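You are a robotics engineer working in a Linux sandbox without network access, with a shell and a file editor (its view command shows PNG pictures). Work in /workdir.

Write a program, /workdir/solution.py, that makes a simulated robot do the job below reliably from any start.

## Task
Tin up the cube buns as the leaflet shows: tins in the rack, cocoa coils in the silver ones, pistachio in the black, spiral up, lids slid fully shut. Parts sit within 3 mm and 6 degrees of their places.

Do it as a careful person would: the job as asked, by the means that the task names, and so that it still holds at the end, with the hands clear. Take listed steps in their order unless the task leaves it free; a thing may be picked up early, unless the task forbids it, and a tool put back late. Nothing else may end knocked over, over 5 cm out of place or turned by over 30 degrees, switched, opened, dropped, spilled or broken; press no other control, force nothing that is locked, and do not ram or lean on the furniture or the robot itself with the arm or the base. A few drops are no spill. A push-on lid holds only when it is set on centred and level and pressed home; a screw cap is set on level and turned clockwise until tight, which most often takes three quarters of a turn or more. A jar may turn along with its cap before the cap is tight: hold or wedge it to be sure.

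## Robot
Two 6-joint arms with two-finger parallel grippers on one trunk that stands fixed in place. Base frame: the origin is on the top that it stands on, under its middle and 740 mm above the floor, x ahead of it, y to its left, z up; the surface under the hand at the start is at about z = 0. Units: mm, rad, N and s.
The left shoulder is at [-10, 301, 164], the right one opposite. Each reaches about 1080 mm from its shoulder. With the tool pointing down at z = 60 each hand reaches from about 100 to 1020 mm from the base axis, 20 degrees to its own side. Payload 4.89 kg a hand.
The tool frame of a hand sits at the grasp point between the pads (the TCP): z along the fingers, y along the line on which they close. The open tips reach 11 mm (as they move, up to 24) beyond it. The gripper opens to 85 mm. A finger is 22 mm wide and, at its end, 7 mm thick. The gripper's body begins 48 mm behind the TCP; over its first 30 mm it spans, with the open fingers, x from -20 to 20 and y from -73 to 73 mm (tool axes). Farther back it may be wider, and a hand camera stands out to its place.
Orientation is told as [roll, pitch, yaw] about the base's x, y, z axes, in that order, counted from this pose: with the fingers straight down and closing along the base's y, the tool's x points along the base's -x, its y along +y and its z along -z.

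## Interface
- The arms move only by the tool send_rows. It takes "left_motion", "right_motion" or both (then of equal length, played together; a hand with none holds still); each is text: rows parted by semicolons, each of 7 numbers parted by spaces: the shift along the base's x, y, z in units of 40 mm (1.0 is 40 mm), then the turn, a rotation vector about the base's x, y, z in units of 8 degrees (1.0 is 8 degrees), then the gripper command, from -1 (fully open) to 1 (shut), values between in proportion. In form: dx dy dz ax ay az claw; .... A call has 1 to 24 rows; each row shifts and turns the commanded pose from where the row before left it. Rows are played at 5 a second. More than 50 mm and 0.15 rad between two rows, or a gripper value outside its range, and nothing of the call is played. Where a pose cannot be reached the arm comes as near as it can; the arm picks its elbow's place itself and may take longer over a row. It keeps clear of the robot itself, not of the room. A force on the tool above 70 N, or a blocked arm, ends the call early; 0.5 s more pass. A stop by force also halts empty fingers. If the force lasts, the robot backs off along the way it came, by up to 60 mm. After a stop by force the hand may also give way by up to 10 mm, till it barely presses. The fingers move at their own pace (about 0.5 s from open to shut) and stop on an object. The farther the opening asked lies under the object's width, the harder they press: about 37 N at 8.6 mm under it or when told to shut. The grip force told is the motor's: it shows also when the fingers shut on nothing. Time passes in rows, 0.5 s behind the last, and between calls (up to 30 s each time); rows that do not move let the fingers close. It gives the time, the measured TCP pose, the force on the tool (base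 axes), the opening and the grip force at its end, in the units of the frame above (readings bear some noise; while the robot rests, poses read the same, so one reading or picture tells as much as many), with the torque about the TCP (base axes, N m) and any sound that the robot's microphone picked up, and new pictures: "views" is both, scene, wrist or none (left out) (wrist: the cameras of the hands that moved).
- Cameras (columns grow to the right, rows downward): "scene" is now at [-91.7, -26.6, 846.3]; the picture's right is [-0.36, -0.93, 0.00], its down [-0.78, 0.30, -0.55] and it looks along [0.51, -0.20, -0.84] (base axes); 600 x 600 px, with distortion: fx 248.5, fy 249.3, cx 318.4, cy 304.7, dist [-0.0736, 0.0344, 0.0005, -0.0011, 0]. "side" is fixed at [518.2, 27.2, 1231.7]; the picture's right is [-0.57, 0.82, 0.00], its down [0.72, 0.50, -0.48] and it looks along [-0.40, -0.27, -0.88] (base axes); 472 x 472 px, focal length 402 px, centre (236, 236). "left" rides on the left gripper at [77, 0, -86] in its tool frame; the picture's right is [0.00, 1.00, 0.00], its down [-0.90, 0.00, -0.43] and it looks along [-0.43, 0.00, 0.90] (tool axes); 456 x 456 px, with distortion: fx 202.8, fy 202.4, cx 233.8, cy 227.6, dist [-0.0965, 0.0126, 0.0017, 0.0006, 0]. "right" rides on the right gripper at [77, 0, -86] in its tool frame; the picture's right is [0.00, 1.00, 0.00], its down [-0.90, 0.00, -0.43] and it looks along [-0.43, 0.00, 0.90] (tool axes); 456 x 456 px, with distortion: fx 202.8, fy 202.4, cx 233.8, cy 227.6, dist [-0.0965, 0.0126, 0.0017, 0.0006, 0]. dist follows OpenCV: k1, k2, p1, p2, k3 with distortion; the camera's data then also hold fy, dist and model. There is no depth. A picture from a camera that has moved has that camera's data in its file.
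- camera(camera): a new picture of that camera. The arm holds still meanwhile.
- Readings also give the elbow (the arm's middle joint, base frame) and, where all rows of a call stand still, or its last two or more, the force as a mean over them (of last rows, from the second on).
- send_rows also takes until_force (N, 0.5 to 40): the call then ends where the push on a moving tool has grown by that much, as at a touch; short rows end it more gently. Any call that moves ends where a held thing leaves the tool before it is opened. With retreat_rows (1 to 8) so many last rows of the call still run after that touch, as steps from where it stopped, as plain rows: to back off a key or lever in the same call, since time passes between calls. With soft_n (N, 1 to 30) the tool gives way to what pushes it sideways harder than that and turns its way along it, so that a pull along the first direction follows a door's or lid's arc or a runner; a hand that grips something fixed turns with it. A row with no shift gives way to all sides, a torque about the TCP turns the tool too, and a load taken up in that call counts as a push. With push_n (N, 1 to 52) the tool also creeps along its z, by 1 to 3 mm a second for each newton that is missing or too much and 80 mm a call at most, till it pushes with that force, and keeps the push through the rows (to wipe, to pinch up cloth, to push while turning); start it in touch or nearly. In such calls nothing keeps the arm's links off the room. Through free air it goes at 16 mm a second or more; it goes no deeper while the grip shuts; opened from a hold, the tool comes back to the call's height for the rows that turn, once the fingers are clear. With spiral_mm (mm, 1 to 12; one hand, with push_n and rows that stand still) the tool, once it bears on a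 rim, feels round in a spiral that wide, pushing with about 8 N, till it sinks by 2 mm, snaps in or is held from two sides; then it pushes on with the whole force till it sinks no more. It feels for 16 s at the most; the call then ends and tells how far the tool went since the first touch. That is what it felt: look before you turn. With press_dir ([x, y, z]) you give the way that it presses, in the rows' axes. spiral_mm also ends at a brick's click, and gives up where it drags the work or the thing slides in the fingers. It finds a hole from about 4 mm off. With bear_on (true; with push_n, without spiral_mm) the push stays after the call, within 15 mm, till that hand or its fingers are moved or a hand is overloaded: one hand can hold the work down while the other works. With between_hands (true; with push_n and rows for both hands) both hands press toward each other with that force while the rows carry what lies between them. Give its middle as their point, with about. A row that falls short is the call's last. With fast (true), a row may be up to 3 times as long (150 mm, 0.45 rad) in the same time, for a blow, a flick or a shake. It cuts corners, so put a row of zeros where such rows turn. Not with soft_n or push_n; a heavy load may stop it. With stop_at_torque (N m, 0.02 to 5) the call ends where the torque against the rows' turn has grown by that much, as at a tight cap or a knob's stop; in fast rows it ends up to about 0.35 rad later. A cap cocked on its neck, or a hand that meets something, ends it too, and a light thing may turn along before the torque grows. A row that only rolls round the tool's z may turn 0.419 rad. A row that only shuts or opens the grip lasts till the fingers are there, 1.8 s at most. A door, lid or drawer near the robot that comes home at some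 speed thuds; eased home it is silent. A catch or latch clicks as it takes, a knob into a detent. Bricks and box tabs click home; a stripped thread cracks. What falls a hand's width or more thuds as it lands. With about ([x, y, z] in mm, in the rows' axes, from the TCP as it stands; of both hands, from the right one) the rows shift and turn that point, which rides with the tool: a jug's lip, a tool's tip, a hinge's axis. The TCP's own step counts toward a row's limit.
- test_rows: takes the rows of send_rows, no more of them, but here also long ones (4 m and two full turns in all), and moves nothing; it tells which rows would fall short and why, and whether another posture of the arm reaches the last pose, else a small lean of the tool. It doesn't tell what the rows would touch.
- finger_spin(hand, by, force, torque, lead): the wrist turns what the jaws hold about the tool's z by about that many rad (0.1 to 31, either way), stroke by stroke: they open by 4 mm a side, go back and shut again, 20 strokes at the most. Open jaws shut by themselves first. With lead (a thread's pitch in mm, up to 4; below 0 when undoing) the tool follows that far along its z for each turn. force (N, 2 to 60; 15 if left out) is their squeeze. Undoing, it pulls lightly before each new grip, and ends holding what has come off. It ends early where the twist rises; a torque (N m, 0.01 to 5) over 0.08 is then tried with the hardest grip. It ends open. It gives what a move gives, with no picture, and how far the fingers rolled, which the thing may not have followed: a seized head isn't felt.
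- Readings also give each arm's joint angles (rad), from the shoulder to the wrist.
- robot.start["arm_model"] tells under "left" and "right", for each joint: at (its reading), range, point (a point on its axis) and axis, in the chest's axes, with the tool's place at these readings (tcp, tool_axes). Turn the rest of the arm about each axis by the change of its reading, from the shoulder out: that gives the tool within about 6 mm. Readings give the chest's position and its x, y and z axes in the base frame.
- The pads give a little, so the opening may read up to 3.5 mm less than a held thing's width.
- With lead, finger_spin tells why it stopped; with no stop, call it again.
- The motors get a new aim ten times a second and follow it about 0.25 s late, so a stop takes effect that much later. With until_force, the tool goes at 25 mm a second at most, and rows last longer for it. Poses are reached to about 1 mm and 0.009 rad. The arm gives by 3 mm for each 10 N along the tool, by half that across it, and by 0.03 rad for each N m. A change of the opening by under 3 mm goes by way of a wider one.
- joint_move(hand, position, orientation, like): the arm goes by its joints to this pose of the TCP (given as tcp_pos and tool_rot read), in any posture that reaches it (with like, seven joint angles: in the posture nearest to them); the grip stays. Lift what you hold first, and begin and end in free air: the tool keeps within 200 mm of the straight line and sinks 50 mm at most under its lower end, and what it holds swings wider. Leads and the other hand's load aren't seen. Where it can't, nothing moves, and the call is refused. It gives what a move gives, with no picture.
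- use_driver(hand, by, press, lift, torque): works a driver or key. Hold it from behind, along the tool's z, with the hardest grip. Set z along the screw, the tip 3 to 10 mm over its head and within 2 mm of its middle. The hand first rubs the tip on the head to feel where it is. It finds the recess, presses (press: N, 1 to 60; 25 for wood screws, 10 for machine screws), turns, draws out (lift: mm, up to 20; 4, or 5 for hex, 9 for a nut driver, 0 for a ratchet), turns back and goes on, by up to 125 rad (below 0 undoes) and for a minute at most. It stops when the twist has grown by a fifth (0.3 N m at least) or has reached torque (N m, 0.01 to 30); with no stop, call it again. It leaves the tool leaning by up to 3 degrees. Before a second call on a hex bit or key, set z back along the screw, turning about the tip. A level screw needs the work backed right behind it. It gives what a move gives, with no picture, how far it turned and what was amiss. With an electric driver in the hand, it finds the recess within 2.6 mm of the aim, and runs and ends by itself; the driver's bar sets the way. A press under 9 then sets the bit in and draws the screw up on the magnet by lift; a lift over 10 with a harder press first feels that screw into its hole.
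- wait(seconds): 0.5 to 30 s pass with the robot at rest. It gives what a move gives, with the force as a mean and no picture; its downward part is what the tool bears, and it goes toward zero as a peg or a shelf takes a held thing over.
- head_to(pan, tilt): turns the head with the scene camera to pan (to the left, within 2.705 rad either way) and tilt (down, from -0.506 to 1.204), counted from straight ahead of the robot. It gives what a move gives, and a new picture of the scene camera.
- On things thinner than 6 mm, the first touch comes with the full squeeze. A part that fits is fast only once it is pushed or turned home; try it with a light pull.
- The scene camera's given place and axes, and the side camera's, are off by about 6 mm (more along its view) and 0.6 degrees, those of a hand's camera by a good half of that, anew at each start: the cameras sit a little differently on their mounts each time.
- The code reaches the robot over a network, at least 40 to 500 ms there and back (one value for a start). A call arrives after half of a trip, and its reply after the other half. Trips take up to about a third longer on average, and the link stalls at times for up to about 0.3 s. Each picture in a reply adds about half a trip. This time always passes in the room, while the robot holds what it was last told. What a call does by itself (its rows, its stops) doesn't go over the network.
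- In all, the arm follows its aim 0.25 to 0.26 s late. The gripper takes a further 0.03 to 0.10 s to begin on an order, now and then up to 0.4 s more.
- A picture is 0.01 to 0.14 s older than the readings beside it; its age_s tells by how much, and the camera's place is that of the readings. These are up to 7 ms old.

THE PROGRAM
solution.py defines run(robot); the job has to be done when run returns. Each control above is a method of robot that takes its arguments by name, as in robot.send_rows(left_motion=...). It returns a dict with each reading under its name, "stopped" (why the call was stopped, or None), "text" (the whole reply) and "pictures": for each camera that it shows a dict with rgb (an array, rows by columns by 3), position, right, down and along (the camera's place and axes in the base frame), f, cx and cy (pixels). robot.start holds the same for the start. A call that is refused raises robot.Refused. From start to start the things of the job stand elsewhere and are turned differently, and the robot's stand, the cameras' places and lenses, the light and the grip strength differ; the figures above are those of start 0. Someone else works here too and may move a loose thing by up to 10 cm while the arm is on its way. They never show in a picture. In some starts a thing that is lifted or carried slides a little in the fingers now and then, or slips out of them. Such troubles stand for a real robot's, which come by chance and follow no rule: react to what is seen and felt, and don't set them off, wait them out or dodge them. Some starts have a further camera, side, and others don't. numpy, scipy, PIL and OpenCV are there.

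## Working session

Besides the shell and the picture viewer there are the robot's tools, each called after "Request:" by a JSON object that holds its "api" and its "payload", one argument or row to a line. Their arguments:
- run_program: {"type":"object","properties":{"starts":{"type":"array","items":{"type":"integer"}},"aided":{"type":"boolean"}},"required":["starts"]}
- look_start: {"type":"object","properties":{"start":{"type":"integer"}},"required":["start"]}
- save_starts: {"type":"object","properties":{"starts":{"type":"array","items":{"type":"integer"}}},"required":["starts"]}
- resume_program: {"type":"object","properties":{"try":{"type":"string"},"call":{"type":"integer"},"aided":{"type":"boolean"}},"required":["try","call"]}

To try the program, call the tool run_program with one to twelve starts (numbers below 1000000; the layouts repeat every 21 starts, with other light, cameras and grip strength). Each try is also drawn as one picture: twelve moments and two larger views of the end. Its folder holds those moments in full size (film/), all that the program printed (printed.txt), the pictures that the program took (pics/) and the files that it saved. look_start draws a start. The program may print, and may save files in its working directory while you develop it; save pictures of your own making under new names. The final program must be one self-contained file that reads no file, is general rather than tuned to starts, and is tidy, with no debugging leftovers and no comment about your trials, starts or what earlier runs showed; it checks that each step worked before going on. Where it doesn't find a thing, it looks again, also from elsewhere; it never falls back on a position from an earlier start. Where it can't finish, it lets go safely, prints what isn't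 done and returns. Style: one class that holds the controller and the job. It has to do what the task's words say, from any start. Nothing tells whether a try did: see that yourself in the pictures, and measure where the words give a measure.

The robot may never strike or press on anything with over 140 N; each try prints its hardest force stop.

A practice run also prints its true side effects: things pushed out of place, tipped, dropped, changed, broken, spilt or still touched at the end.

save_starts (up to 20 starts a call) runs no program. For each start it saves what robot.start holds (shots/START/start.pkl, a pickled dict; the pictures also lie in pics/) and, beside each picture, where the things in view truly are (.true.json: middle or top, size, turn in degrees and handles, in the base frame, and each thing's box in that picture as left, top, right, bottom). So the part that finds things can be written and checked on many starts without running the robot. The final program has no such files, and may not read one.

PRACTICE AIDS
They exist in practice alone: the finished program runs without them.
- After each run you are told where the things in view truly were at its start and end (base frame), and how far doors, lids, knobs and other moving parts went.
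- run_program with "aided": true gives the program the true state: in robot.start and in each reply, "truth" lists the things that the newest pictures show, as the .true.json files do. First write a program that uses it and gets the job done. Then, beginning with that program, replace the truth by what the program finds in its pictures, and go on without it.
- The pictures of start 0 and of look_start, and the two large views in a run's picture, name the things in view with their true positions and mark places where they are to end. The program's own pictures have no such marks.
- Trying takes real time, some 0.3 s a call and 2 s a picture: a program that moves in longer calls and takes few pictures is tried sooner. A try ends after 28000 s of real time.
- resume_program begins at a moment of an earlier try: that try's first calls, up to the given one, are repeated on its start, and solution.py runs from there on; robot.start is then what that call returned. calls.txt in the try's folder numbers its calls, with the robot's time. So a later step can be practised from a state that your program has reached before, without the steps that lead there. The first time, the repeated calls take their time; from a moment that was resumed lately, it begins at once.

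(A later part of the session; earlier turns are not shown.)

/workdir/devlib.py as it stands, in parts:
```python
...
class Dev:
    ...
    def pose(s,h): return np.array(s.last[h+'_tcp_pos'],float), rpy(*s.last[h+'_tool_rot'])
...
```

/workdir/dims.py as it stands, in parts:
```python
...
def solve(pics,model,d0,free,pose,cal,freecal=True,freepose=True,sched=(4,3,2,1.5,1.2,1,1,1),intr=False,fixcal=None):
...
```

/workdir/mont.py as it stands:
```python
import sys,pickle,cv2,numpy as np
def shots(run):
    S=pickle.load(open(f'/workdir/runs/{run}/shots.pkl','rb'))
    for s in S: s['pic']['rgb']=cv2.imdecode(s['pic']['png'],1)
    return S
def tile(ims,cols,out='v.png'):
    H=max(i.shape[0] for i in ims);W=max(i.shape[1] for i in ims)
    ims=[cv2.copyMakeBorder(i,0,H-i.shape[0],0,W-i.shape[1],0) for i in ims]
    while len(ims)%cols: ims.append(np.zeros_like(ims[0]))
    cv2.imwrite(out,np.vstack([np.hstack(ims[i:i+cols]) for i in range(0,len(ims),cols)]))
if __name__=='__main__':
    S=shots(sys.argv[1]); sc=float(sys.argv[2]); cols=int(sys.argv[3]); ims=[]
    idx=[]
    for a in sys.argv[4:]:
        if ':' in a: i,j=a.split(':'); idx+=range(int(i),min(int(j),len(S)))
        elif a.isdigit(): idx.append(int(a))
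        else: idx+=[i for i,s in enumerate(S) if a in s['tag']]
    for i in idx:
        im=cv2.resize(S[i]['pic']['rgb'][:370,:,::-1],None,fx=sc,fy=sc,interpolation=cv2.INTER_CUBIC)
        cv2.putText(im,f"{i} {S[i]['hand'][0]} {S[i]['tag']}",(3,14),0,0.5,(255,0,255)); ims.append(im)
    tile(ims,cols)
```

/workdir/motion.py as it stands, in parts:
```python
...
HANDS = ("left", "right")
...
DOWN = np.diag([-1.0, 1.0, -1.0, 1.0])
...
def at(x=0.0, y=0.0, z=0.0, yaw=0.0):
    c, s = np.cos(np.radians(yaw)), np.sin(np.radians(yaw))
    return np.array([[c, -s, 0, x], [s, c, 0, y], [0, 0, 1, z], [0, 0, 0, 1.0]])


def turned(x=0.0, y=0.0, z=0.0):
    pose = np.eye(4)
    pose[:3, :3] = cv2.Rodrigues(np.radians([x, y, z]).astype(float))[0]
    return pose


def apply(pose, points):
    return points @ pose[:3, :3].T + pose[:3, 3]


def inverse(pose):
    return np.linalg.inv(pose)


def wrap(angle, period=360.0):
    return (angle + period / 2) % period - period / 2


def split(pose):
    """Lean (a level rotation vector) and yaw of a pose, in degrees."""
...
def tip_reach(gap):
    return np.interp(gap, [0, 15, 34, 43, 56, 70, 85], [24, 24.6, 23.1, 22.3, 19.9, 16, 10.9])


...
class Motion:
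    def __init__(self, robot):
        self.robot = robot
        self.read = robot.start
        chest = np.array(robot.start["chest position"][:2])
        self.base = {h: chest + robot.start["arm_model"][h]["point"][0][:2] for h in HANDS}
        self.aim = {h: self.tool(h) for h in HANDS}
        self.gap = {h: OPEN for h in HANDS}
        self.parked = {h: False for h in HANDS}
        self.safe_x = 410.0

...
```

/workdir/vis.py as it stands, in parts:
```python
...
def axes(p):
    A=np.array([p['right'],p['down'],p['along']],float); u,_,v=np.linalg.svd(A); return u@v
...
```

View /workdir/v.png

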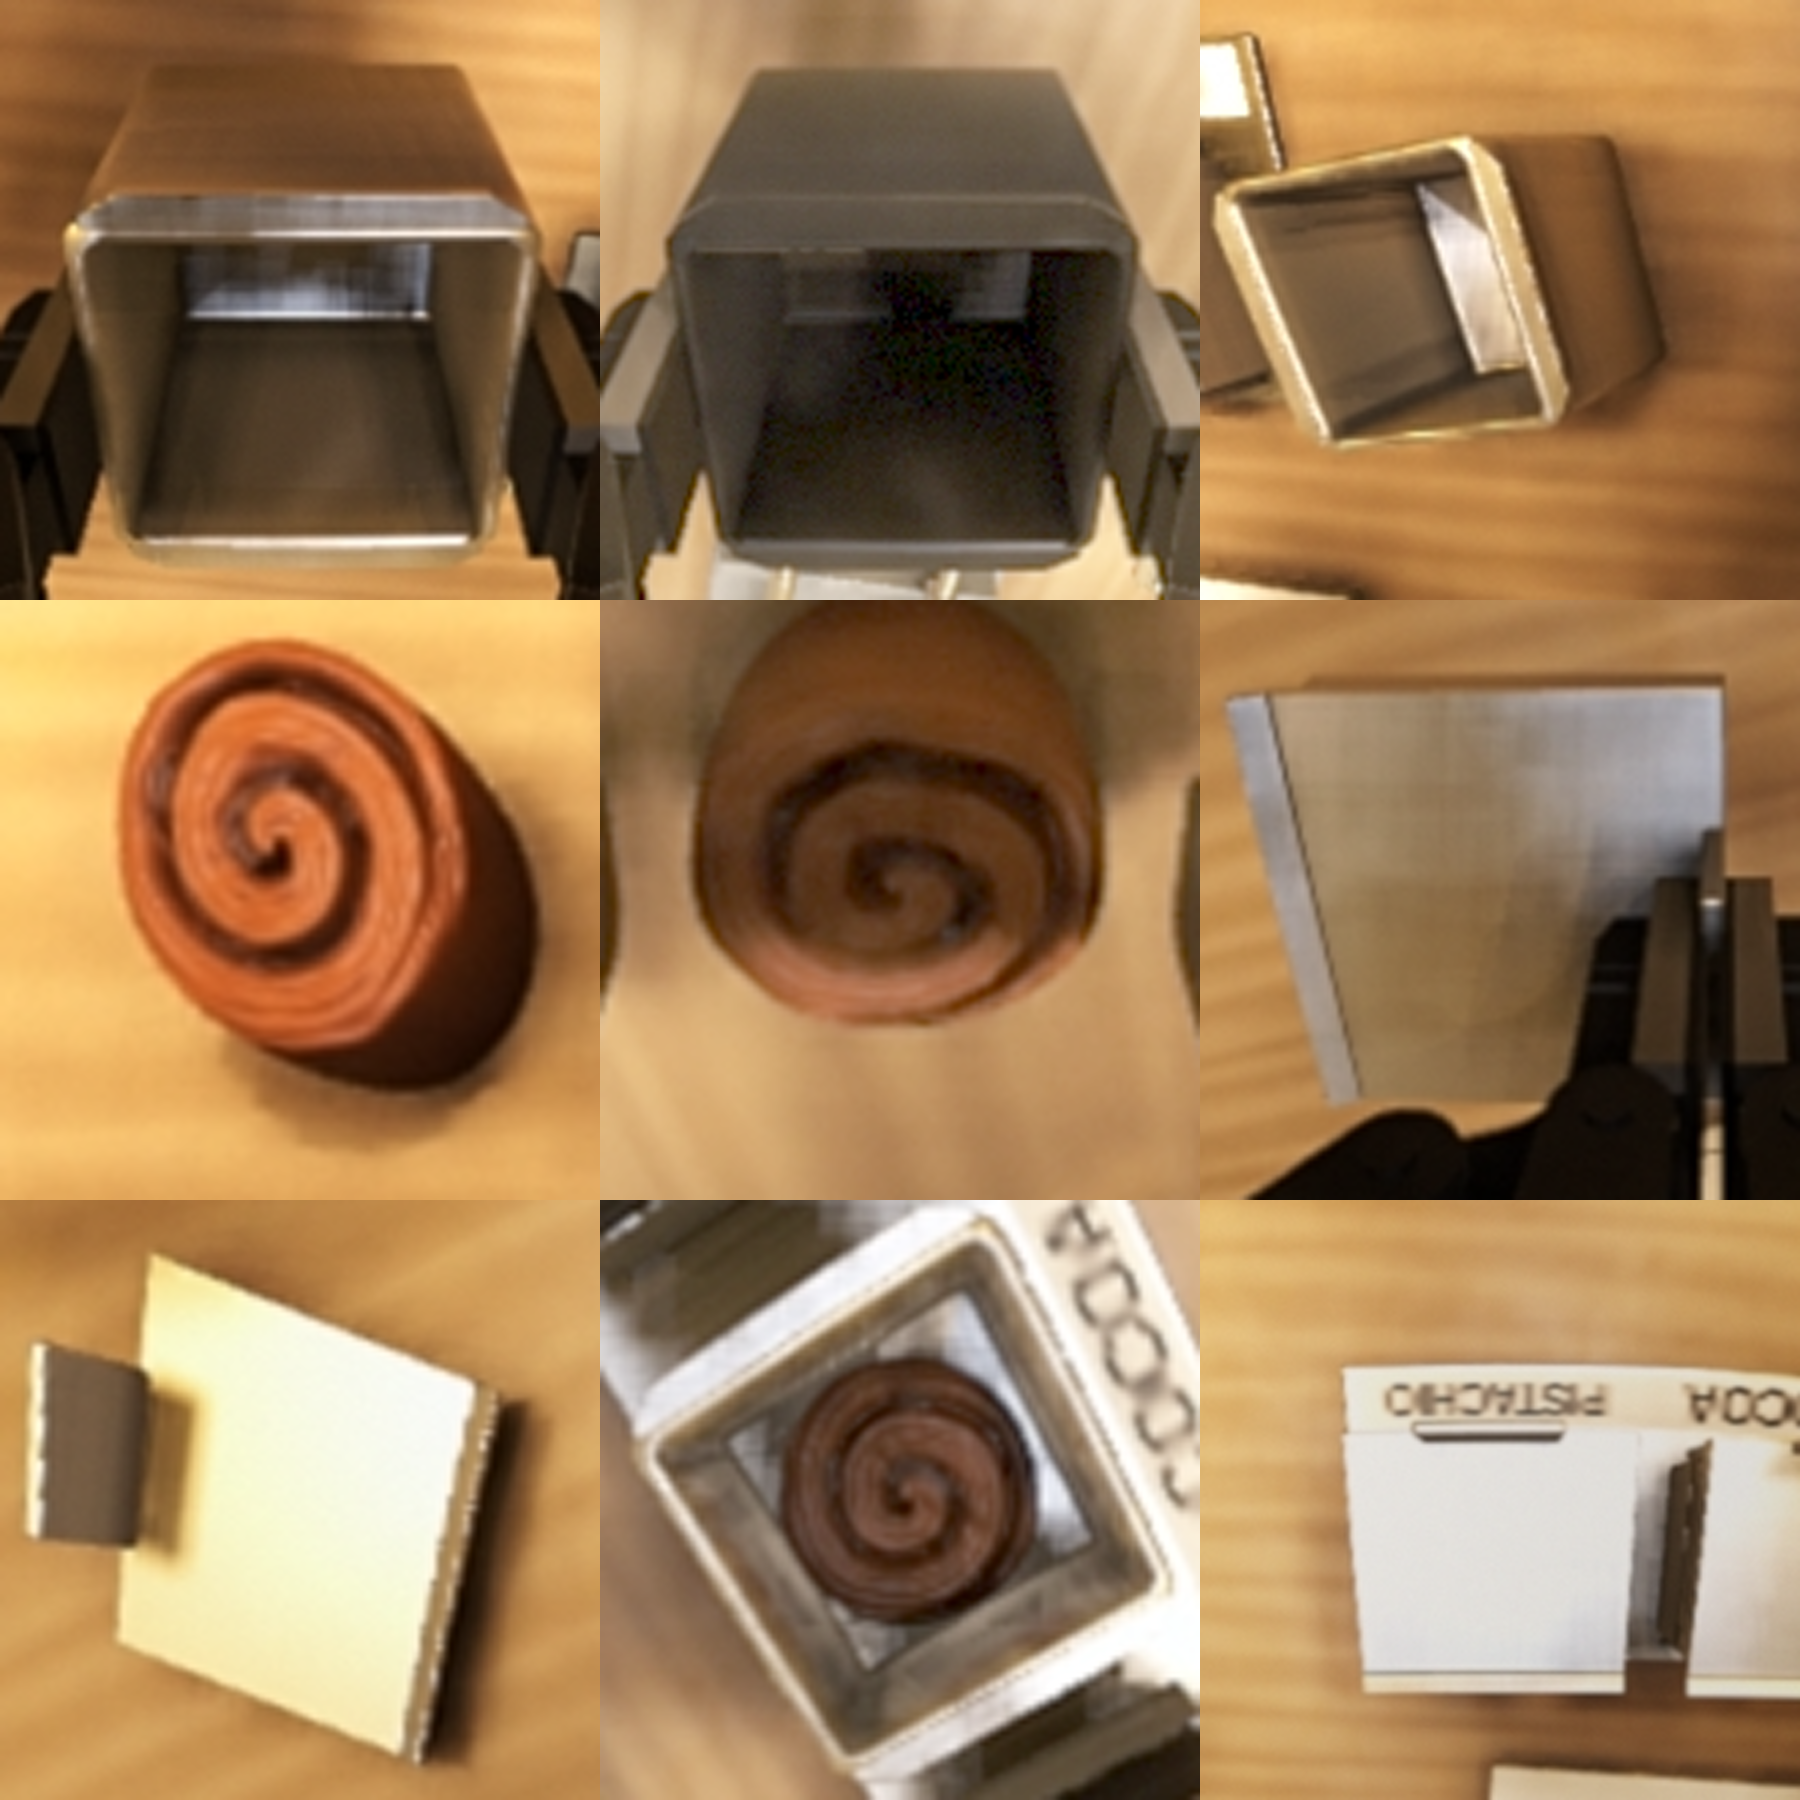

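```bash
cd /workdir; cat > sight.py <<'E'
from motion import *
from types import SimpleNamespace as Record
from scipy.ndimage import maximum_filter, maximum_filter1d, uniform_filter1d

COIL_RADIUS, COIL_HEIGHT, COIL_SHOULDER = 21.4, 27.0, 3.5
SLOTS = [at(x, 9, 3) for x in (-132, -44, 44, 132)]


def ring(z, *corners, x=0.0, y=0.0):
    """Closed level outline, mirrored from the corners of one quadrant."""
    half = list(corners) + [(-a, b) for a, b in corners[::-1]]
    return [(x + a, y + b, z) for a, b in half + [(-a, -b) for a, b in half] + half[:1]]


def pieces(step, *lines):
    """Middles and half lengths of the short pieces that make up some polylines."""
    found = []
    for line in map(np.array, lines):
        for a, b in zip(line, line[1:]):
            count = int(round(np.linalg.norm(b - a) / step))
            found += [(a + (b - a) * (k + 0.5) / count, (b - a) / count / 2) for k in range(count)]
    return np.array(found).transpose(1, 0, 2)


def walls(inner, outer, low, high, x=0.0, y=0.0):
    sides = ((inner, outer), (-outer, -inner))
    return ([((x + a, y - outer, low), (x + b, y + outer, high)) for a, b in sides]
            + [((x - outer, y + a, low), (x + outer, y + b, high)) for a, b in sides])


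EDGES = {
    "tin": pieces(9, ring(56, (32, 20), (26.8, 27.8)), ring(56, (25.8, 23.5), (23.5, 25.8)), ring(4, (25.8, 25.8)),
                  ring(0, (27.8, 25.5), (25.5, 27.8)), *([(x, y, 3), (x, y, 51)] for x in (-27, 27) for y in (-27, 27))),
    "lid": pieces(8, ring(6.8, (35, 29), y=-2.5), [(-35, 26.5, 6.8), (-35, 31.6, 9.5), (35, 31.6, 9.5), (35, 26.5, 6.8)],
                  *([(x, -31.5, 0), (x, 23, 0)] for x in (-35, 35)), [(-16, -28.5, 6.8), (16, -28.5, 6.8)],
                  *([(-16, y, 7), (-16, y, 25), (16, y, 25), (16, y, 7)] for y in (-31.5, -28.5))),
    "rack": pieces(14, ring(3, (180, 47)), *(ring(z, (a, b), (b, a), x=s[0, 3], y=9) for s in SLOTS for z, a, b in ((28.6, 31.1, 27), (3, 29.2, 26)))),
    "leaflet": pieces(25, [(-210, 0, 0), (210, 0, 0), (210, 134.5, 265), (-210, 134.5, 265), (-210, 0, 0)]),
}
SOLIDS = {
    "tin": walls(25.8, 27.8, 0, 56) + [((-27, -27, 0), (27, 27, 4)), ((26, -22, 54), (32, 22, 56)), ((-32, -22, 54), (-26, 22, 56))],
    "coil": [((-19, -10, 0), (19, 10, 26)), ((-10, -19, 0), (10, 19, 26)), ((-15, -15, 0), (15, 15, 26))],
    "lid": [((-35, -31.5, 5), (35, 27, 6.8)), ((-16, -31.5, 5), (16, -28.5, 25)), ((33, -31.5, 0), (35, 23, 6)), ((-35, -31.5, 0), (-33, 23, 6))],
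    "rack": [box for s in SLOTS for box in walls(29.2, 31.1, 3, 28, s[0, 3], 9)],
}
FIXED, ON_TABLE, FREE = (0,) * 6, (30, 30, 0, 0, 0, 30), (30,) * 6
MOUNT_PLAY = (4, 4, 4, 0.4, 0.4, 0.4)


def moved(twist):
    return at(*twist[:3]) @ turned(*twist[3:])


def edges(kind, eye):
    """Edge pieces of a thing seen from a point in its own frame."""
    if kind != "coil":
        return EDGES[kind]
    sight = eye - (0, 0, COIL_HEIGHT / 2)
    ahead, half = np.arctan2(sight[1], sight[0]), np.arccos(min(1, COIL_RADIUS / (np.hypot(*sight[:2]) + 1e-6)))
    angle = np.r_[ahead + (np.arange(24) + 0.5) * np.pi / 12, ahead + half, ahead - half]
    out = np.stack([np.cos(angle), np.sin(angle), 0 * angle], 1)
    rise = -np.arctan((out @ sight - COIL_RADIUS) / (sight[2] + 1e-6))[:24, None]
    middle = (out[:24] * (COIL_RADIUS - COIL_SHOULDER * (1 - np.cos(rise)))
              + (0, 0, 1) * (COIL_HEIGHT / 2 + np.sign(rise) * (COIL_HEIGHT / 2 - COIL_SHOULDER) + COIL_SHOULDER * np.sin(rise)))
    flanks = [side * COIL_RADIUS + (0, 0, z) for side in out[24:] for z in (7, 13.5, 20) if half > 0.9]
    return np.array([[*middle, *flanks], [*np.cross((0, 0, 2.8), out[:24]), *[(0, 0, 3.2)] * len(flanks)]])


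def finger_boxes(gap):
    tip = tip_reach(gap)
    sections = ((-1.5, 36, 12, -1, 10), (30, 50, 15, -1, 20), (42, 75, 20, -1, 34))
    boxes = [[(x * wide, side * (gap / 2 + y), tip - z) for x in (-1, 1) for y in (inner, outer) for z in (near, far)]
             for side in (-1, 1) for near, far, wide, inner, outer in sections]
    return np.array(boxes + [[(x, y, z) for x in (-22, 22) for y in (-75, 75) for z in (-46, -75)]], float)


class Sight:
    def __init__(self):
        self.mount = {hand: at() for hand in HANDS}
        self.things = []

    def view(self, hand, picture, tool, gap):
        frame = at(*picture["position"])
        frame[:3, :3] = Rot.from_matrix(np.array([picture[k] for k in ("right", "down", "along")]).T).as_matrix()
        view = Record(hand=hand, frame=frame, tool=tool, image=cv2.GaussianBlur(picture["rgb"], (0, 0), 0.6),
                      focal=np.array([picture["f"], picture["fy"]]), centre=np.array([picture["cx"], picture["cy"]]), dist=picture["dist"],
                      clear=np.zeros(picture["rgb"].shape[:2], np.uint8))
        view.clear[3:-3, 3:-3] = 1
        for box in finger_boxes(gap):
            cv2.fillConvexPoly(view.clear, cv2.convexHull(self.pixels(view, apply(tool, box)).round().astype(np.int32)), 0)
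        return view

    def camera(self, view):
        return view.frame @ self.mount[view.hand]

    def pixels(self, view, points):
        local = apply(inverse(self.camera(view)).astype(points.dtype), points)
        depth = np.maximum(local[..., 2], 1)
        x, y = np.clip(local[..., 0] / depth, -3, 3), np.clip(local[..., 1] / depth, -3, 3)
        k1, k2, p1, p2 = map(float, view.dist[:4])
        square = x * x + y * y
        bent = np.minimum(square, 3)
        scale = 1 + bent * (k1 + bent * k2) + 2 * (p1 * y + p2 * x)
        return np.stack([x * scale + p2 * square, y * scale + p1 * square], -1) * view.focal + view.centre

    def sample(self, picture, pixels):
        flat = pixels.reshape(-1, pixels.shape[-2], 2).astype(np.float32)
        return cv2.remap(picture, flat, None, cv2.INTER_LINEAR).reshape(pixels.shape[:-1] + picture.shape[2:])

    def unhidden(self, eye, points, things):
        """Which points can be seen from the eye past the things."""
        free = np.ones(len(points), bool)
        for thing in things:
            if thing.kind in SOLIDS and len(points):
                back, boxes = inverse(thing.pose), np.array(SOLIDS[thing.kind])
                start = apply(back, points)[:, None]
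                ray = apply(back, eye) - start + 1e-9
                a, b = (boxes[:, 0] + 0.3 - start) / ray, (boxes[:, 1] - 0.3 - start) / ray
                free &= ~(np.maximum(np.minimum(a, b).max(-1), 0) < np.maximum(a, b).min(-1)).any(1)
        return free

    def visible(self, thing, view):
        """The edge pieces of a thing that a view shows, in the base frame."""
        eye = self.camera(view)[:3, 3]
        middle, half = edges(thing.kind, apply(inverse(thing.pose), eye))
        middle, half = apply(thing.pose, middle), half @ thing.pose[:3, :3].T
        ends = self.pixels(view, np.stack([middle - half, middle + half], 1))
        keep = self.sample(view.clear, ends).all(1) & (np.linalg.norm(ends[:, 1] - ends[:, 0], axis=1) > 1.5)
        near = [t for t in self.things if t is not thing and np.linalg.norm(t.pose[:2, 3] - thing.pose[:2, 3]) < (220 if "rack" in (t.kind, thing.kind) else 110)]
        keep[keep] = self.unhidden(eye, middle[keep], near + [thing] * (thing.kind != "coil"))
        return middle[keep], half[keep]

    def contrasts(self, view, middle, half, reach):
        """Offsets and strengths of the picture's edges across some edge pieces, and the pixels moved by a millimetre."""
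        line = self.pixels(view, middle[:, None] + half[:, None] * np.linspace(-0.8, 0.8, 5)[:, None])
        across = (line[:, -1] - line[:, 0])[:, ::-1] * (1, -1)
        across /= np.linalg.norm(across, axis=1, keepdims=True)
        slope = np.einsum("nij,nj->ni", self.pixels(view, middle[:, None] + np.eye(3)) - line[:, 2:3], across)
        steps = np.arange(-int(reach * np.linalg.norm(slope, axis=1).max()) - 5, 0)
        steps = np.r_[steps, 0, -steps[::-1]] * 0.7
        steps = np.arange(-1, 1.001, 1 / np.ceil(reach * np.linalg.norm(slope, axis=1).max() / 0.7 + 7))
        steps = (np.arange(len(steps)) - len(steps) // 2) * 0.7
        colour = self.sample(view.image, line[:, :, None] + across[:, None, None] * steps[:, None]).mean(1, dtype=np.float32)
        change = np.linalg.norm(np.gradient(colour, 0.7, axis=1), axis=2)
        left, here, right = change[:, :-2], change[:, 1:-1], change[:, 2:]
        floor = 0.05 * (uniform_filter1d(np.linalg.norm(colour, axis=2), 7, axis=1) + 30) + 0.25 * maximum_filter1d(change, 9, axis=1)
        strength = ((here > left) & (here >= right)) * here ** 2 / (here ** 2 + floor[:, 1:-1] ** 2)
        offset = steps[1:-1] + 0.35 * (right - left) / np.maximum(2 * here - left - right, 1e-6)
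        best = np.argsort(-strength * np.exp(-(steps[1:-1] / steps[-1]) ** 2), axis=1)[:, :7]
        return np.take_along_axis(offset, best, 1), np.take_along_axis(strength, best, 1), slope

    def fit(self, groups, views, play, reach, axes=at(), calibrate=False):
        """Move groups of things, each as a whole, till their edges lie on those in the views; returns how well they do.

        Play is the spread allowed along and about the axes, reach is how far off the edges may be at first."""
        spread = np.array(list(play) * len(groups) + list(MOUNT_PLAY if calibrate else FIXED) * 2, float)
        total = np.zeros(len(spread))
        for width in np.geomspace(reach, 1.0, 3):
            pivots = [at(*apply(group[0].pose, np.array([0, 0, 12.0]))) @ at(*-axes[:3, 3]) @ axes for group in groups]
            rows = []
            for index, group in enumerate(groups):
                for view in views:
                    middle, half = np.concatenate([self.visible(thing, view) for thing in group], axis=1)
                    if len(middle) > 3:
                        offset, strength, slope = self.contrasts(view, middle, half, 2 * width)
                        effect = np.zeros((len(middle), len(spread) // 6, 6))
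                        for column, frame, sign in ((index, pivots[index], 1), (len(groups) + HANDS.index(view.hand), self.camera(view), -1)):
                            local = sign * slope @ frame[:3, :3]
                            effect[:, column] = np.c_[local, np.radians(np.cross(apply(inverse(frame), middle), local))]
                        rows.append((offset, strength, np.linalg.norm(slope, axis=1), effect.reshape(len(middle), -1) * spread, np.full(len(middle), index)))
            if not rows:
                return np.zeros(len(groups))
            offset, strength, scale, effect, owner = map(np.concatenate, zip(*rows))
            step = np.zeros(len(spread))
            for share in np.geomspace(0.7, 0.2, 8):
                blur = np.hypot(0.6, scale * width * share)
                match = strength * np.exp(-0.5 * ((offset - (effect @ step)[:, None]) / blur[:, None]) ** 2)
                weight = match.sum(1) / (match.sum(1) + 0.2) / (2 * blur) ** 2
                target = (match * offset).sum(1) / (match.sum(1) + 1e-9)
                step = np.linalg.solve(effect.T * weight @ effect + np.eye(len(step)), effect.T @ (weight * target) - total)
            total += step
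            twists = (step * spread).reshape(-1, 6)
            for group, pivot, twist in zip(groups, pivots, twists):
                for thing in group:
                    thing.pose = pivot @ moved(twist) @ inverse(pivot) @ thing.pose
            for hand, twist in zip(HANDS, twists[-2:]):
                self.mount[hand] = self.mount[hand] @ moved(twist)
        self.last = (offset - (effect @ step)[:, None], strength, owner)
        return np.bincount(owner, match.max(1), len(groups)) / (np.bincount(owner, minlength=len(groups)) + 6)
E
cat > off.py <<'E'
import sys,pickle,json,time,glob
from sight import *
from mont import tile
NAME={'tin':'cube tin','coil':'dough coil','lid':'sliding lid','rack':'tin rack','leaflet':'leaflet','board':'pastry board'}
def tpose(t,kind):
    z={'tin':28,'coil':13.7,'lid':12.7,'rack':15,'leaflet':133,'board':4}[kind]
    P=at(*t['centre'][:2],t['centre'][2]-z,t['yaw'])
    if abs(P[2,3])<1: P[2,3]=0
    return P@at(y=-96.5) if kind=='leaflet' else P
def kindof(t): return next((k for k,n in NAME.items() if n in t['name']),None)
def load(run):
    S=pickle.load(open(f'/workdir/runs/{run}/shots.pkl','rb'))
    return S
CAM=at(77,0,-86); CAM[:3,:3]=np.array([[0,1,0],[-0.9023,0,-0.4311],[-0.4311,0,0.9023]]).T
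def mkview(e,s):
    p=dict(s['pic']); p['rgb']=cv2.imdecode(p['png'],1)
    fr=at(*p['position']); fr[:3,:3]=np.array([p['right'],p['down'],p['along']]).T
    r=s['read']; h=s['hand']
    if h+'_tcp_pos' in r:
        tool=at(*r[h+'_tcp_pos']); tool[:3,:3]=Rot.from_euler('xyz',r[h+'_tool_rot']).as_matrix(); tool=tool@DOWN; gap=r[h+'_gripper_width']
    else:
        tool=fr@inverse(CAM); t=s['tag'].split()[0]; g=s['plan'] and s['plan'].grip
        gap=g.wide if t=='pre' else g.width if t in('lift','held','down') else 85
    v=e.view(h,p,tool,gap); v.tag=s['tag']; v.truth=r['truth']; v.plan=s.get('plan'); v.rgb=p['rgb']; return v
def truths(S,tags=('survey','rack')):
    T={}
    for s in S:
        if s['tag'] in tags:
            for t in s['read']['truth']:
                if kindof(t): T.setdefault((t['name'],)+tuple(t['centre'][:2]),t)
    return [Record(kind=kindof(t),pose=tpose(t,kindof(t)),t=t,true=tpose(t,kindof(t)),slot=None) for t in T.values()]
def draw(e,v,things,sc=2,crop=None,mask=False,gamma=1):
    im=v.rgb[:,:,::-1].copy()
    if gamma!=1: im=(255*(im/255.)**gamma).astype(np.uint8)
    if mask: im[v.clear==0]=im[v.clear==0]//2+(0,60,0)
    o=np.zeros(2)
    if crop:
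        c=e.pixels(v,apply(things[0].pose,np.array([0,0,15.]))); o=np.clip(c-crop,0,456-2*crop).astype(int); im=im[o[1]:o[1]+2*crop,o[0]:o[0]+2*crop]
    im=cv2.resize(im,None,fx=sc,fy=sc,interpolation=cv2.INTER_CUBIC)
    for t in things:
        m,h=e.visible(t,v)
        for a,b in zip(m-h*.5,m+h*.5):
            q=(e.pixels(v,np.array([a,b]))-o+.5)*sc-.5
            cv2.line(im,tuple((q[0]*16).astype(int)),tuple((q[1]*16).astype(int)),(255,80,0),1,cv2.LINE_AA,4)
    return im
def twist(P): return np.r_[P[:3,3],Rot.from_matrix(P[:3,:3]).as_rotvec(degrees=True)]
np.set_printoptions(suppress=True,precision=2,linewidth=170)
RUNS=['011_start0','011_start1','011_start8','011_start11']+[f'014_start{n}' for n in(23,24,25,26,28,31,33,36,38,39)]
E
cat > t1.py <<'E'
from off import *
for run in sys.argv[1:] or RUNS:
    S=load(run); e=Sight(); V=[mkview(e,s) for s in S if s['tag'] in('survey','rack')]
    e.things=[t for t in truths(S) if t.kind in('tin','coil','lid','rack') and t.t['tilt']<3]
    rack=[t for t in e.things if t.kind=='rack']
    t0=time.time()
    q=e.fit([rack],V,ON_TABLE,6,calibrate=True); q=e.fit([rack],V,ON_TABLE,2,calibrate=True)
    t1=time.time()
    print(run,q,twist(inverse(rack[0].true)@rack[0].pose)[[0,1,5]],twist(e.mount['left']),twist(e.mount['right']),round(t1-t0,1))
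    q=e.fit([[t] for t in e.things],V,ON_TABLE,2,calibrate=True)
    print('          ',q[:1],twist(inverse(rack[0].true)@rack[0].pose)[[0,1,5]],twist(e.mount['left']),twist(e.mount['right']),round(time.time()-t1,1))
    for k in('tin','coil','lid'):
        print('    ',k,np.array([a for a,t in zip(q,e.things) if t.kind==k]),np.array([[*(t.pose-t.true)[:2,3],twist(inverse(t.true)@t.pose)[5]] for t in e.things if t.kind==k]).ravel().round(1))
tile([draw(e,V[i],e.things,2,mask=True) for i in(3,8,10,12)],2)
E
python t1.py 011_start0 014_start24 014_start25
```

```text
011_start0 [0.59] [ 0.52 -0.15  0.25] [ 1.99  2.89 -4.5   0.03  0.3   0.06] [ 4.    2.79 -1.47 -0.25  0.02 -0.08] 1.1
           [0.58] [ 0.55 -0.22  0.26] [ 2.2   2.99 -3.95  0.09  0.26  0.03] [ 3.86  2.86 -1.02 -0.18  0.04 -0.08] 3.0
     tin [0.48 0.49 0.49 0.56] [-0.1  0.2 -0.1 -0.8 -0.1 -0.2 -0.8 -0.1  0.1 -0.9 -0.8 -0.4]
     coil [0.59 0.44 0.64 0.53] [-0.4 -0.4  1.8 -0.3 -0.5  0.3  0.8 -0.1  0.8  0.5 -0.1  0.3]
     lid [0.52 0.49 0.45 0.47] [-0.7 -0.6 -0.3 -0.4 -0.7  0.2 -1.  -1.1 -0.4 -0.6 -0.2 -0.4]
014_start24 [0.61] [-0.44 -0.15  0.17] [-1.05 -0.68 -4.13 -0.14  0.03 -0.05] [-0.36 -0.35 -4.66 -0.17  0.48 -0.07] 1.0
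           [0.6] [-0.38 -0.21  0.17] [-0.92 -0.61 -3.54 -0.08 -0.01 -0.05] [-0.35 -0.14 -4.16 -0.09  0.46 -0.06] 3.0
     tin [0.53 0.6  0.48 0.56] [-1.2 -0.4  0.1 -1.1 -0.5 -0.4 -1.5 -0.4 -0.  -0.6  0.   0.4]
     coil [0.63 0.58 0.62 0.55] [-1.1 -0.3 -2.5 -0.3 -0.   1.  -1.1 -0.1 -2.8 -0.3 -0.1  0.1]
     lid [0.54 0.55 0.51 0.53] [-1.5 -0.3  0.2 -0.6 -0.1  0.4 -0.7 -0.9  0.4 -0.6 -0.6 -0.2]
014_start25 [0.57] [-0.46  0.09  0.04] [ 3.95  2.49  0.3  -0.37 -0.17 -0.17] [ 2.11 -0.4   2.41 -0.48 -0.07  0.03] 1.1
           [0.56] [-0.43  0.01  0.04] [ 4.01  2.57  0.94 -0.3  -0.2  -0.18] [ 2.31 -0.3   2.94 -0.4  -0.11  0.02] 2.7
     tin [0.45 0.53 0.46 0.52] [-0.3  0.7  0.5 -0.9  0.2 -0.4 -0.4 -0.1 -0.2 -0.1  0.1  0. ]
     coil [0.55 0.51 0.53 0.47] [ 0.1  0.2 -4.1  0.1  0.1  0.6 -0.5  0.7 -1.8 -0.4  0.6  0.3]
     lid [0.52 0.52 0.47 0.47] [-0.6 -0.2  0.4  0.2  0.2 -0.2 -0.7  0.9  0.4  0.1 -0.4  0.7]
```

View /workdir/v.png

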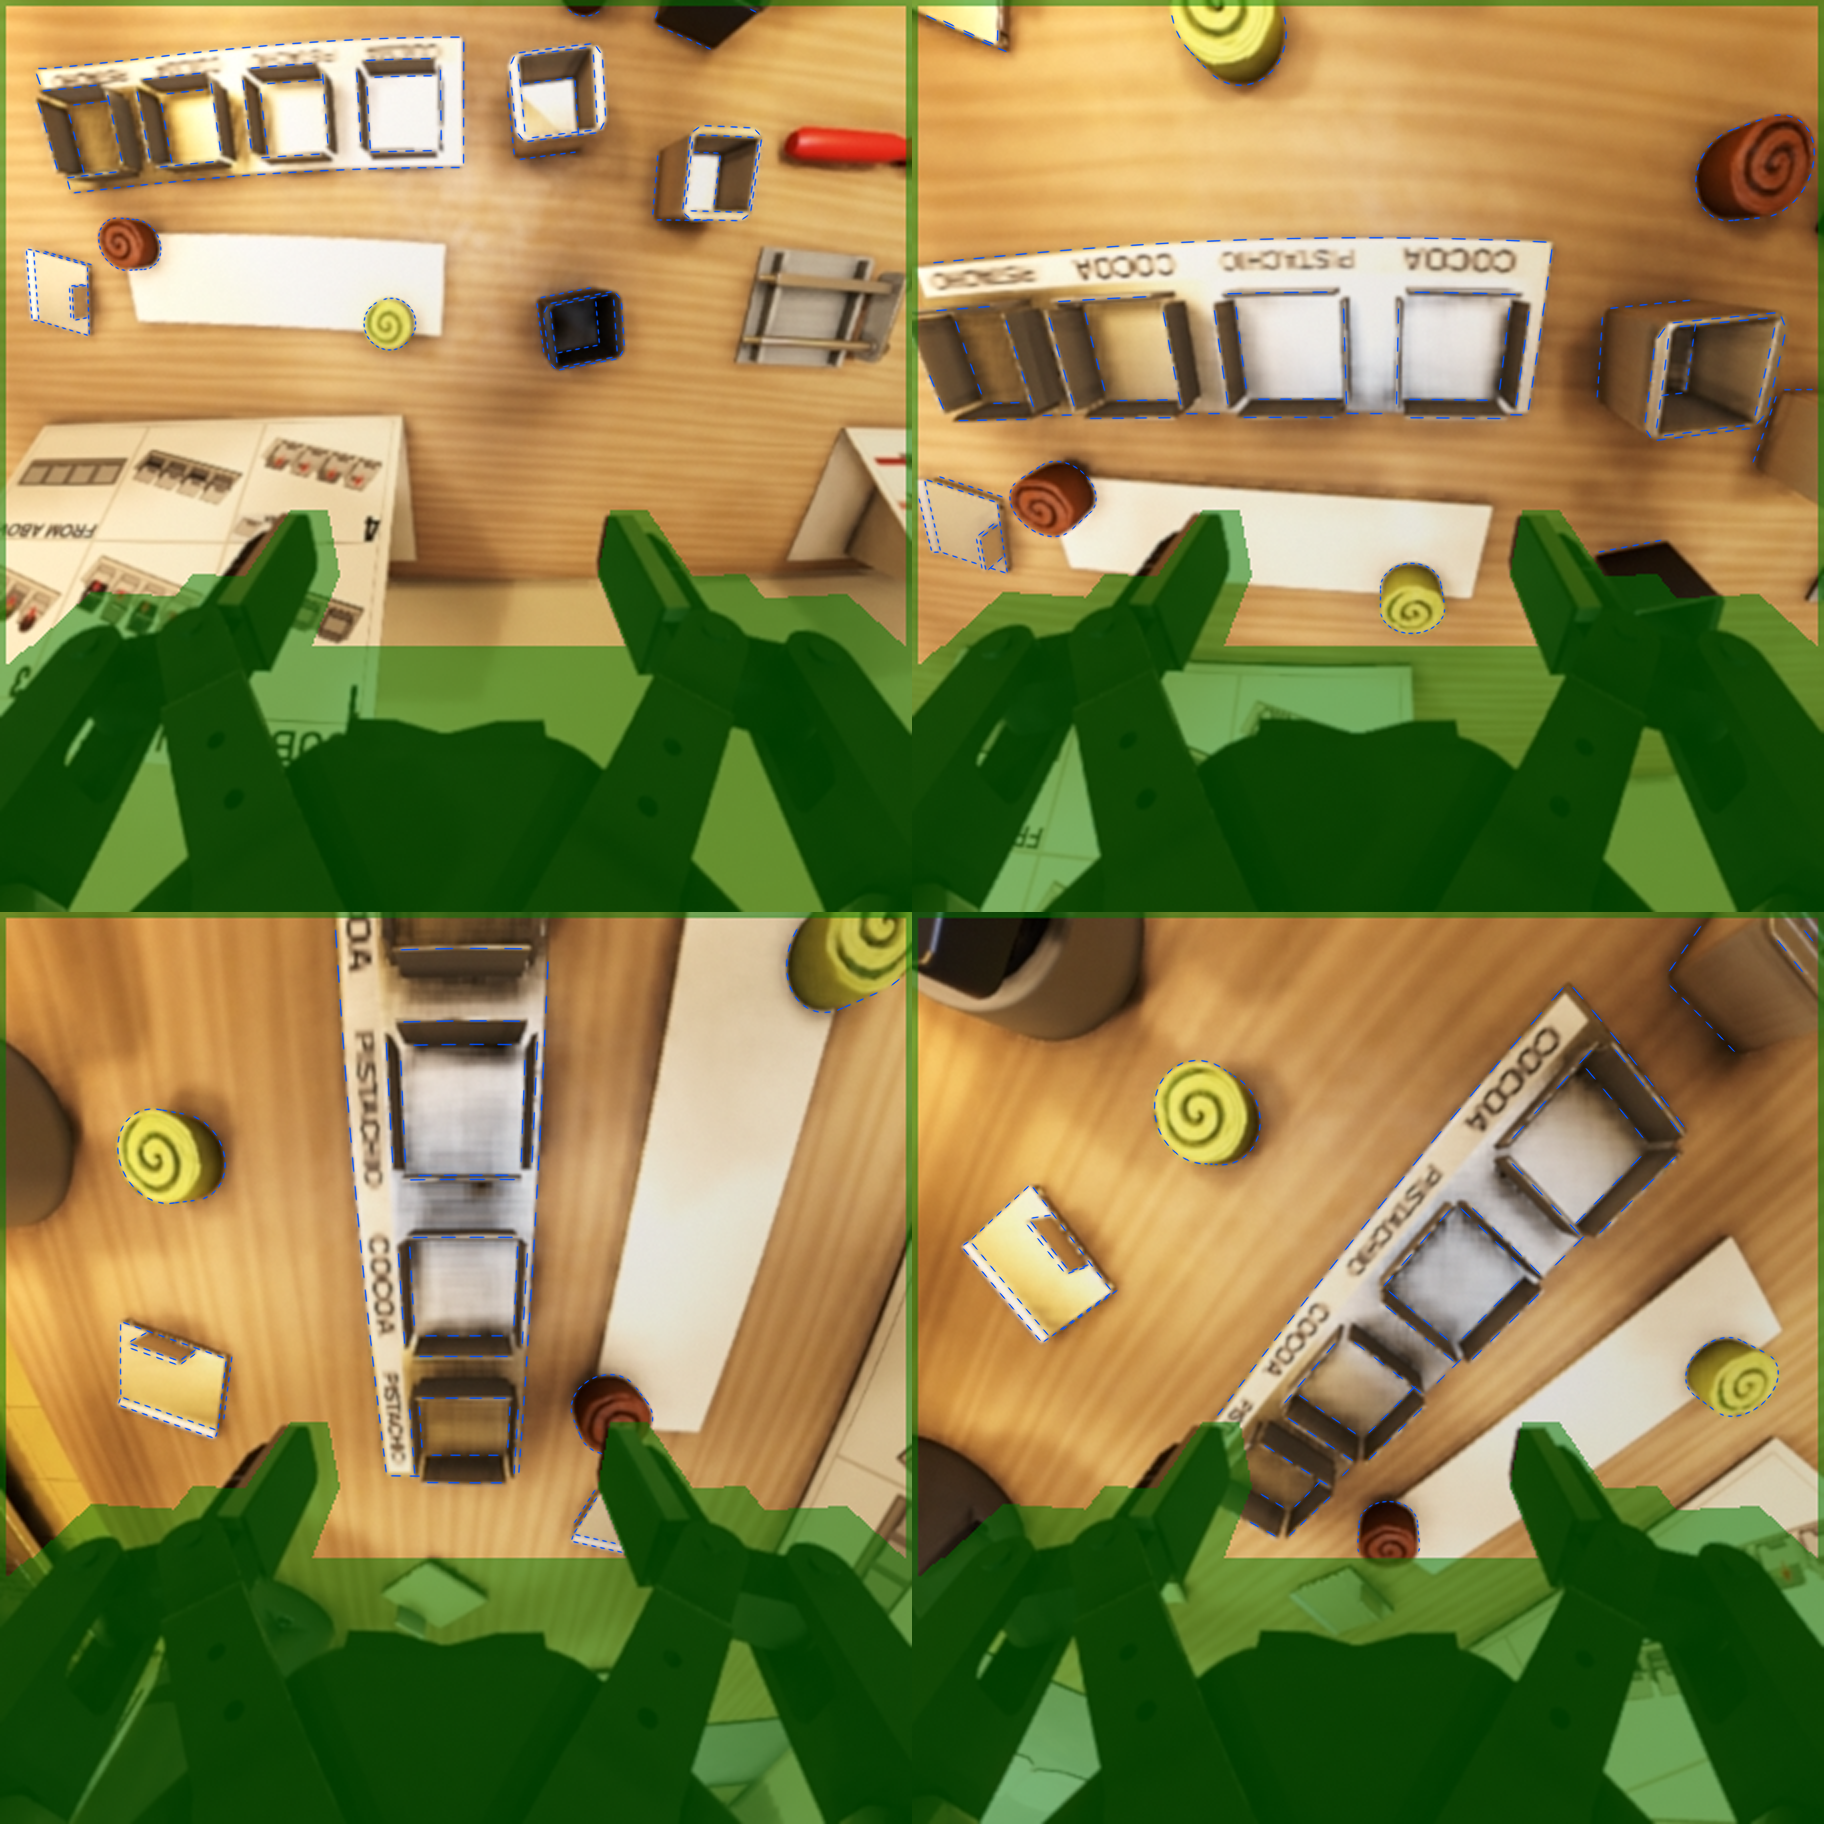

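```bash
cd /workdir; python - <<'E'
s=open('sight.py').read()
s=s.replace("""        steps = np.arange(-int(reach * np.linalg.norm(slope, axis=1).max()) - 5, 0)
        steps = np.r_[steps, 0, -steps[::-1]] * 0.7
        steps = np.arange(-1, 1.001, 1 / np.ceil(reach * np.linalg.norm(slope, axis=1).max() / 0.7 + 7))
        steps = (np.arange(len(steps)) - len(steps) // 2) * 0.7
""","""        count = int(reach * np.linalg.norm(slope, axis=1).max() / 0.7) + 7
        steps = np.arange(-count, count + 1) * 0.7
""")
s=s.replace("((-1.5, 36, 12, -1, 10), (30, 50, 15, -1, 20), (42, 75, 20, -1, 34))","((-1.5, 38, 12, -0.5, 10), (20, 55, 14, 6, 20), (48, 75, 19, 4, 34))").replace("for x in (-22, 22) for y in (-75, 75) for z in (-46, -75)","for x in (-22, 22) for y in (-75, 75) for z in (-54, -75)")
open('sight.py','w').write(s)
E
cat > t2.py <<'E'
from off import *
import sight
from collections import defaultdict
acc=defaultdict(list); CAL={}
for run in RUNS:
    S=load(run); e=Sight(); V=[mkview(e,s) for s in S if s['tag'] in('survey','rack')]
    e.things=[t for t in truths(S) if t.kind in('tin','coil','lid','rack') and t.t['tilt']<3]
    rack=[t for t in e.things if t.kind=='rack']
    e.fit([rack],V,ON_TABLE,6,calibrate=True); q=e.fit([[t] for t in e.things],V,ON_TABLE,2.5,calibrate=True)
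    CAL[run]=e.mount
    print(run,np.mean([(t.pose-t.true)[:2,3] for t in e.things],0),np.std([(t.pose-t.true)[:2,3] for t in e.things],0),twist(e.mount['left']),twist(e.mount['right']))
    V=[mkview(e,s) for s in S if s['tag'] in('survey','rack')]
    for v in V:
        if v.tag!='rack': continue
        for t in e.things:
            m,h=e.visible(t,v)
            if len(m)<4 : continue
            o,st,sl=e.contrasts(v,m,h,2)
            w=st*np.exp(-.5*(o/1.3)**2); k=w.argmax(1); i=np.arange(len(m))
            L=apply(inverse(t.pose),m); sl=sl@t.pose[:3,:3]; H=h@t.pose[:3,:3]
            for l,hh,s_,oo,ww in zip(L,H,sl,o[i,k],w[i,k]):
                ax=np.abs(hh).argmax()
                if t.kind=='coil':
                    r=l[:2]/np.hypot(*l[:2]); key=('coil',int(l[2]//2*2),ax==2); s_=np.array([s_[:2]@r,0,s_[2]])
                else:
                    l=l.copy()
                    if t.kind=='rack' and abs(l[0])<175 and abs(l[1])<45: l[0]=wrap(l[0]-44,88); l[1]-=9; sym=(0,1)
                    else: sym=(0,1) if t.kind=='tin' else (0,)
                    for a in sym:
                        if l[a]<0: l[a]*=-1; s_[a]*=-1
                    if np.sort(abs(hh))[1]>.5: key=(t.kind,'diag',round(l[2]))
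                    else: key=(t.kind,'xyz'[ax])+tuple(np.delete(l,ax).round(1).tolist())
                acc[key].append((*s_,oo,ww))
pickle.dump(CAL,open('cal.pkl','wb'))
for k in sorted(acc,key=str):
    a=np.array(acc[k]); w=a[:,4]**2
    x=np.linalg.solve(a[:,:3].T*w@a[:,:3]+np.eye(3)*1,a[:,:3].T@(w*a[:,3]))
    print(k,len(a),'w',a[:,4].mean().round(2),x)
E
python t2.py
```

```text
011_start0 [-0.38 -0.37] [0.51 0.35] [ 2.2   3.02 -3.91  0.09  0.26  0.03] [ 3.89  2.87 -1.   -0.17  0.04 -0.08]
011_start1 [ 0.11 -0.25] [0.34 0.35] [-0.33  1.25  1.27 -0.17  0.03 -0.21] [ -1.73  -1.89 -10.63   0.09   0.39   0.19]
011_start8 [-0.26  0.38] [0.45 0.34] [ 1.64 -2.43 -3.72 -0.02 -0.2   0.03] [ 3.48 -1.32  3.88 -0.36 -0.04 -0.29]
011_start11 [ 0.1  -0.45] [0.33 0.5 ] [ 2.34  1.86  2.43 -0.21 -0.02 -0.11] [ 2.49  1.32  5.88 -0.06 -0.29 -0.17]
014_start23 [-0.09 -0.08] [0.31 0.41] [-1.06  0.83  4.58 -0.07  0.29  0.03] [ 3.03  1.35  3.43 -0.09  0.09  0.12]
014_start24 [-0.86 -0.24] [0.43 0.31] [-0.93 -0.56 -3.5  -0.06 -0.   -0.05] [-0.35 -0.11 -4.14 -0.08  0.46 -0.06]
014_start25 [-0.25  0.29] [0.34 0.38] [ 4.02  2.59  0.95 -0.29 -0.2  -0.18] [ 2.3  -0.31  2.92 -0.41 -0.11  0.03]
014_start26 [0.14 0.4 ] [0.41 0.33] [-2.76 -1.02  0.64  0.18 -0.06 -0.24] [-0.16  1.11  0.39 -0.36 -0.44 -0.37]
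014_start28 [-0.35  0.2 ] [0.41 0.36] [-0.02 -3.66 -6.16  0.04 -0.47 -0.36] [ 0.16  0.71 -0.24 -0.31  0.05  0.39]
014_start31 [-0.23 -0.31] [0.34 0.42] [ 0.38  0.37 -4.9  -0.23  0.17 -0.12] [ 2.94  2.36 -2.34 -0.13 -0.08 -0.28]
014_start33 [-0.32  0.39] [0.5  0.47] [ 0.49 -0.09 -4.17  0.01  0.11 -0.06] [ 0.57 -1.12  4.73 -0.03  0.3   0.38]
014_start36 [-0.66  0.43] [0.29 0.47] [ 2.16 -1.32  0.13 -0.19 -0.15 -0.15] [-1.14  0.52  0.47  0.06 -0.04 -0.12]
014_start38 [-0.32  0.23] [0.27 0.42] [ 1.97 -2.51  1.43  0.15  0.17  0.36] [ 0.5   3.97  4.4  -0.25 -0.14  0.1 ]
014_start39 [ 0.2  -0.22] [0.43 0.46] [-1.8   2.81  1.19 -0.01  0.2  -0.23] [ 3.25  2.09  4.94 -0.3  -0.16 -0.38]
('coil', 0, np.False_) 2468 w 0.81 [-0.37  0.   -0.06]
('coil', 12, np.True_) 692 w 0.73 [-0.05  0.   -0.  ]
('coil', 2, np.False_) 1993 w 0.73 [-0.67  0.   -0.42]
('coil', 20, np.True_) 666 w 0.65 [-0.17  0.    0.  ]
('coil', 22, np.False_) 222 w 0.65 [-0.32  0.   -0.19]
('coil', 24, np.False_) 2774 w 0.61 [-0.5   0.    0.23]
('coil', 26, np.False_) 605 w 0.6 [-0.1   0.   -0.12]
('coil', 6, np.True_) 715 w 0.75 [-0.29  0.   -0.  ]
('lid', 'diag', 8) 319 w 0.64 [-0.11 -0.04  0.07]
('lid', 'x', -28.5, 25.0) 626 w 0.47 [-0.   -0.17 -0.34]
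('lid', 'x', -28.5, 6.8) 281 w 0.69 [ 0.   -0.06  1.03]
('lid', 'x', -31.5, 25.0) 634 w 0.66 [ 0.    0.22 -0.18]
('lid', 'x', -31.5, 6.8) 1429 w 0.62 [ 0.01 -0.02 -0.23]
('lid', 'x', 26.5, 6.8) 1611 w 0.53 [0.02 0.09 0.41]
('lid', 'x', 31.6, 9.5) 1551 w 0.68 [ 0.    0.2  -0.24]
('lid', 'y', 35.0, 0.0) 1493 w 0.59 [-0.27 -0.03  0.14]
('lid', 'y', 35.0, 6.8) 2566 w 0.67 [-0.12  0.03  0.03]
('lid', 'z', 16.0, -28.5) 477 w 0.62 [-0.1  -0.26 -0.  ]
('lid', 'z', 16.0, -31.5) 592 w 0.53 [-0.01  0.67 -0.  ]
('rack', 'x', -47.0, 3.0) 3672 w 0.67 [-0.    0.51  0.56]
('rack', 'x', 29.2, 3.0) 2748 w 0.79 [ 0.   -0.04  0.46]
('rack', 'x', 31.1, 28.6) 4537 w 0.72 [-0.   -0.21 -0.1 ]
('rack', 'x', 47.0, 3.0) 1829 w 0.57 [-0.   -0.59  0.44]
('rack', 'y', 180.0, 3.0) 889 w 0.56 [-0.49 -0.    0.05]
('rack', 'y', 29.2, 3.0) 2714 w 0.69 [-0.09 -0.    0.39]
('rack', 'y', 31.1, 28.6) 4763 w 0.73 [ 0.11 -0.01 -0.38]
('tin', 'diag', 56) 264 w 0.64 [0.34 0.22 0.36]
('tin', 'x', 25.8, 4.0) 177 w 0.65 [-0.   -0.89  0.67]
('tin', 'x', 25.8, 56.0) 650 w 0.66 [ 0.01 -0.23  0.33]
('tin', 'x', 27.8, 0.0) 1123 w 0.6 [-0.01  0.18  1.44]
('tin', 'x', 27.8, 56.0) 780 w 0.63 [ 0.03 -0.17 -0.04]
('tin', 'y', 25.8, 4.0) 183 w 0.62 [-1.09  0.    1.12]
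('tin', 'y', 25.8, 56.0) 658 w 0.72 [-0.3  -0.    0.25]
('tin', 'y', 27.8, 0.0) 1065 w 0.59 [0.09 0.01 1.43]
('tin', 'y', 32.0, 56.0) 521 w 0.7 [0.04 0.01 0.32]
```

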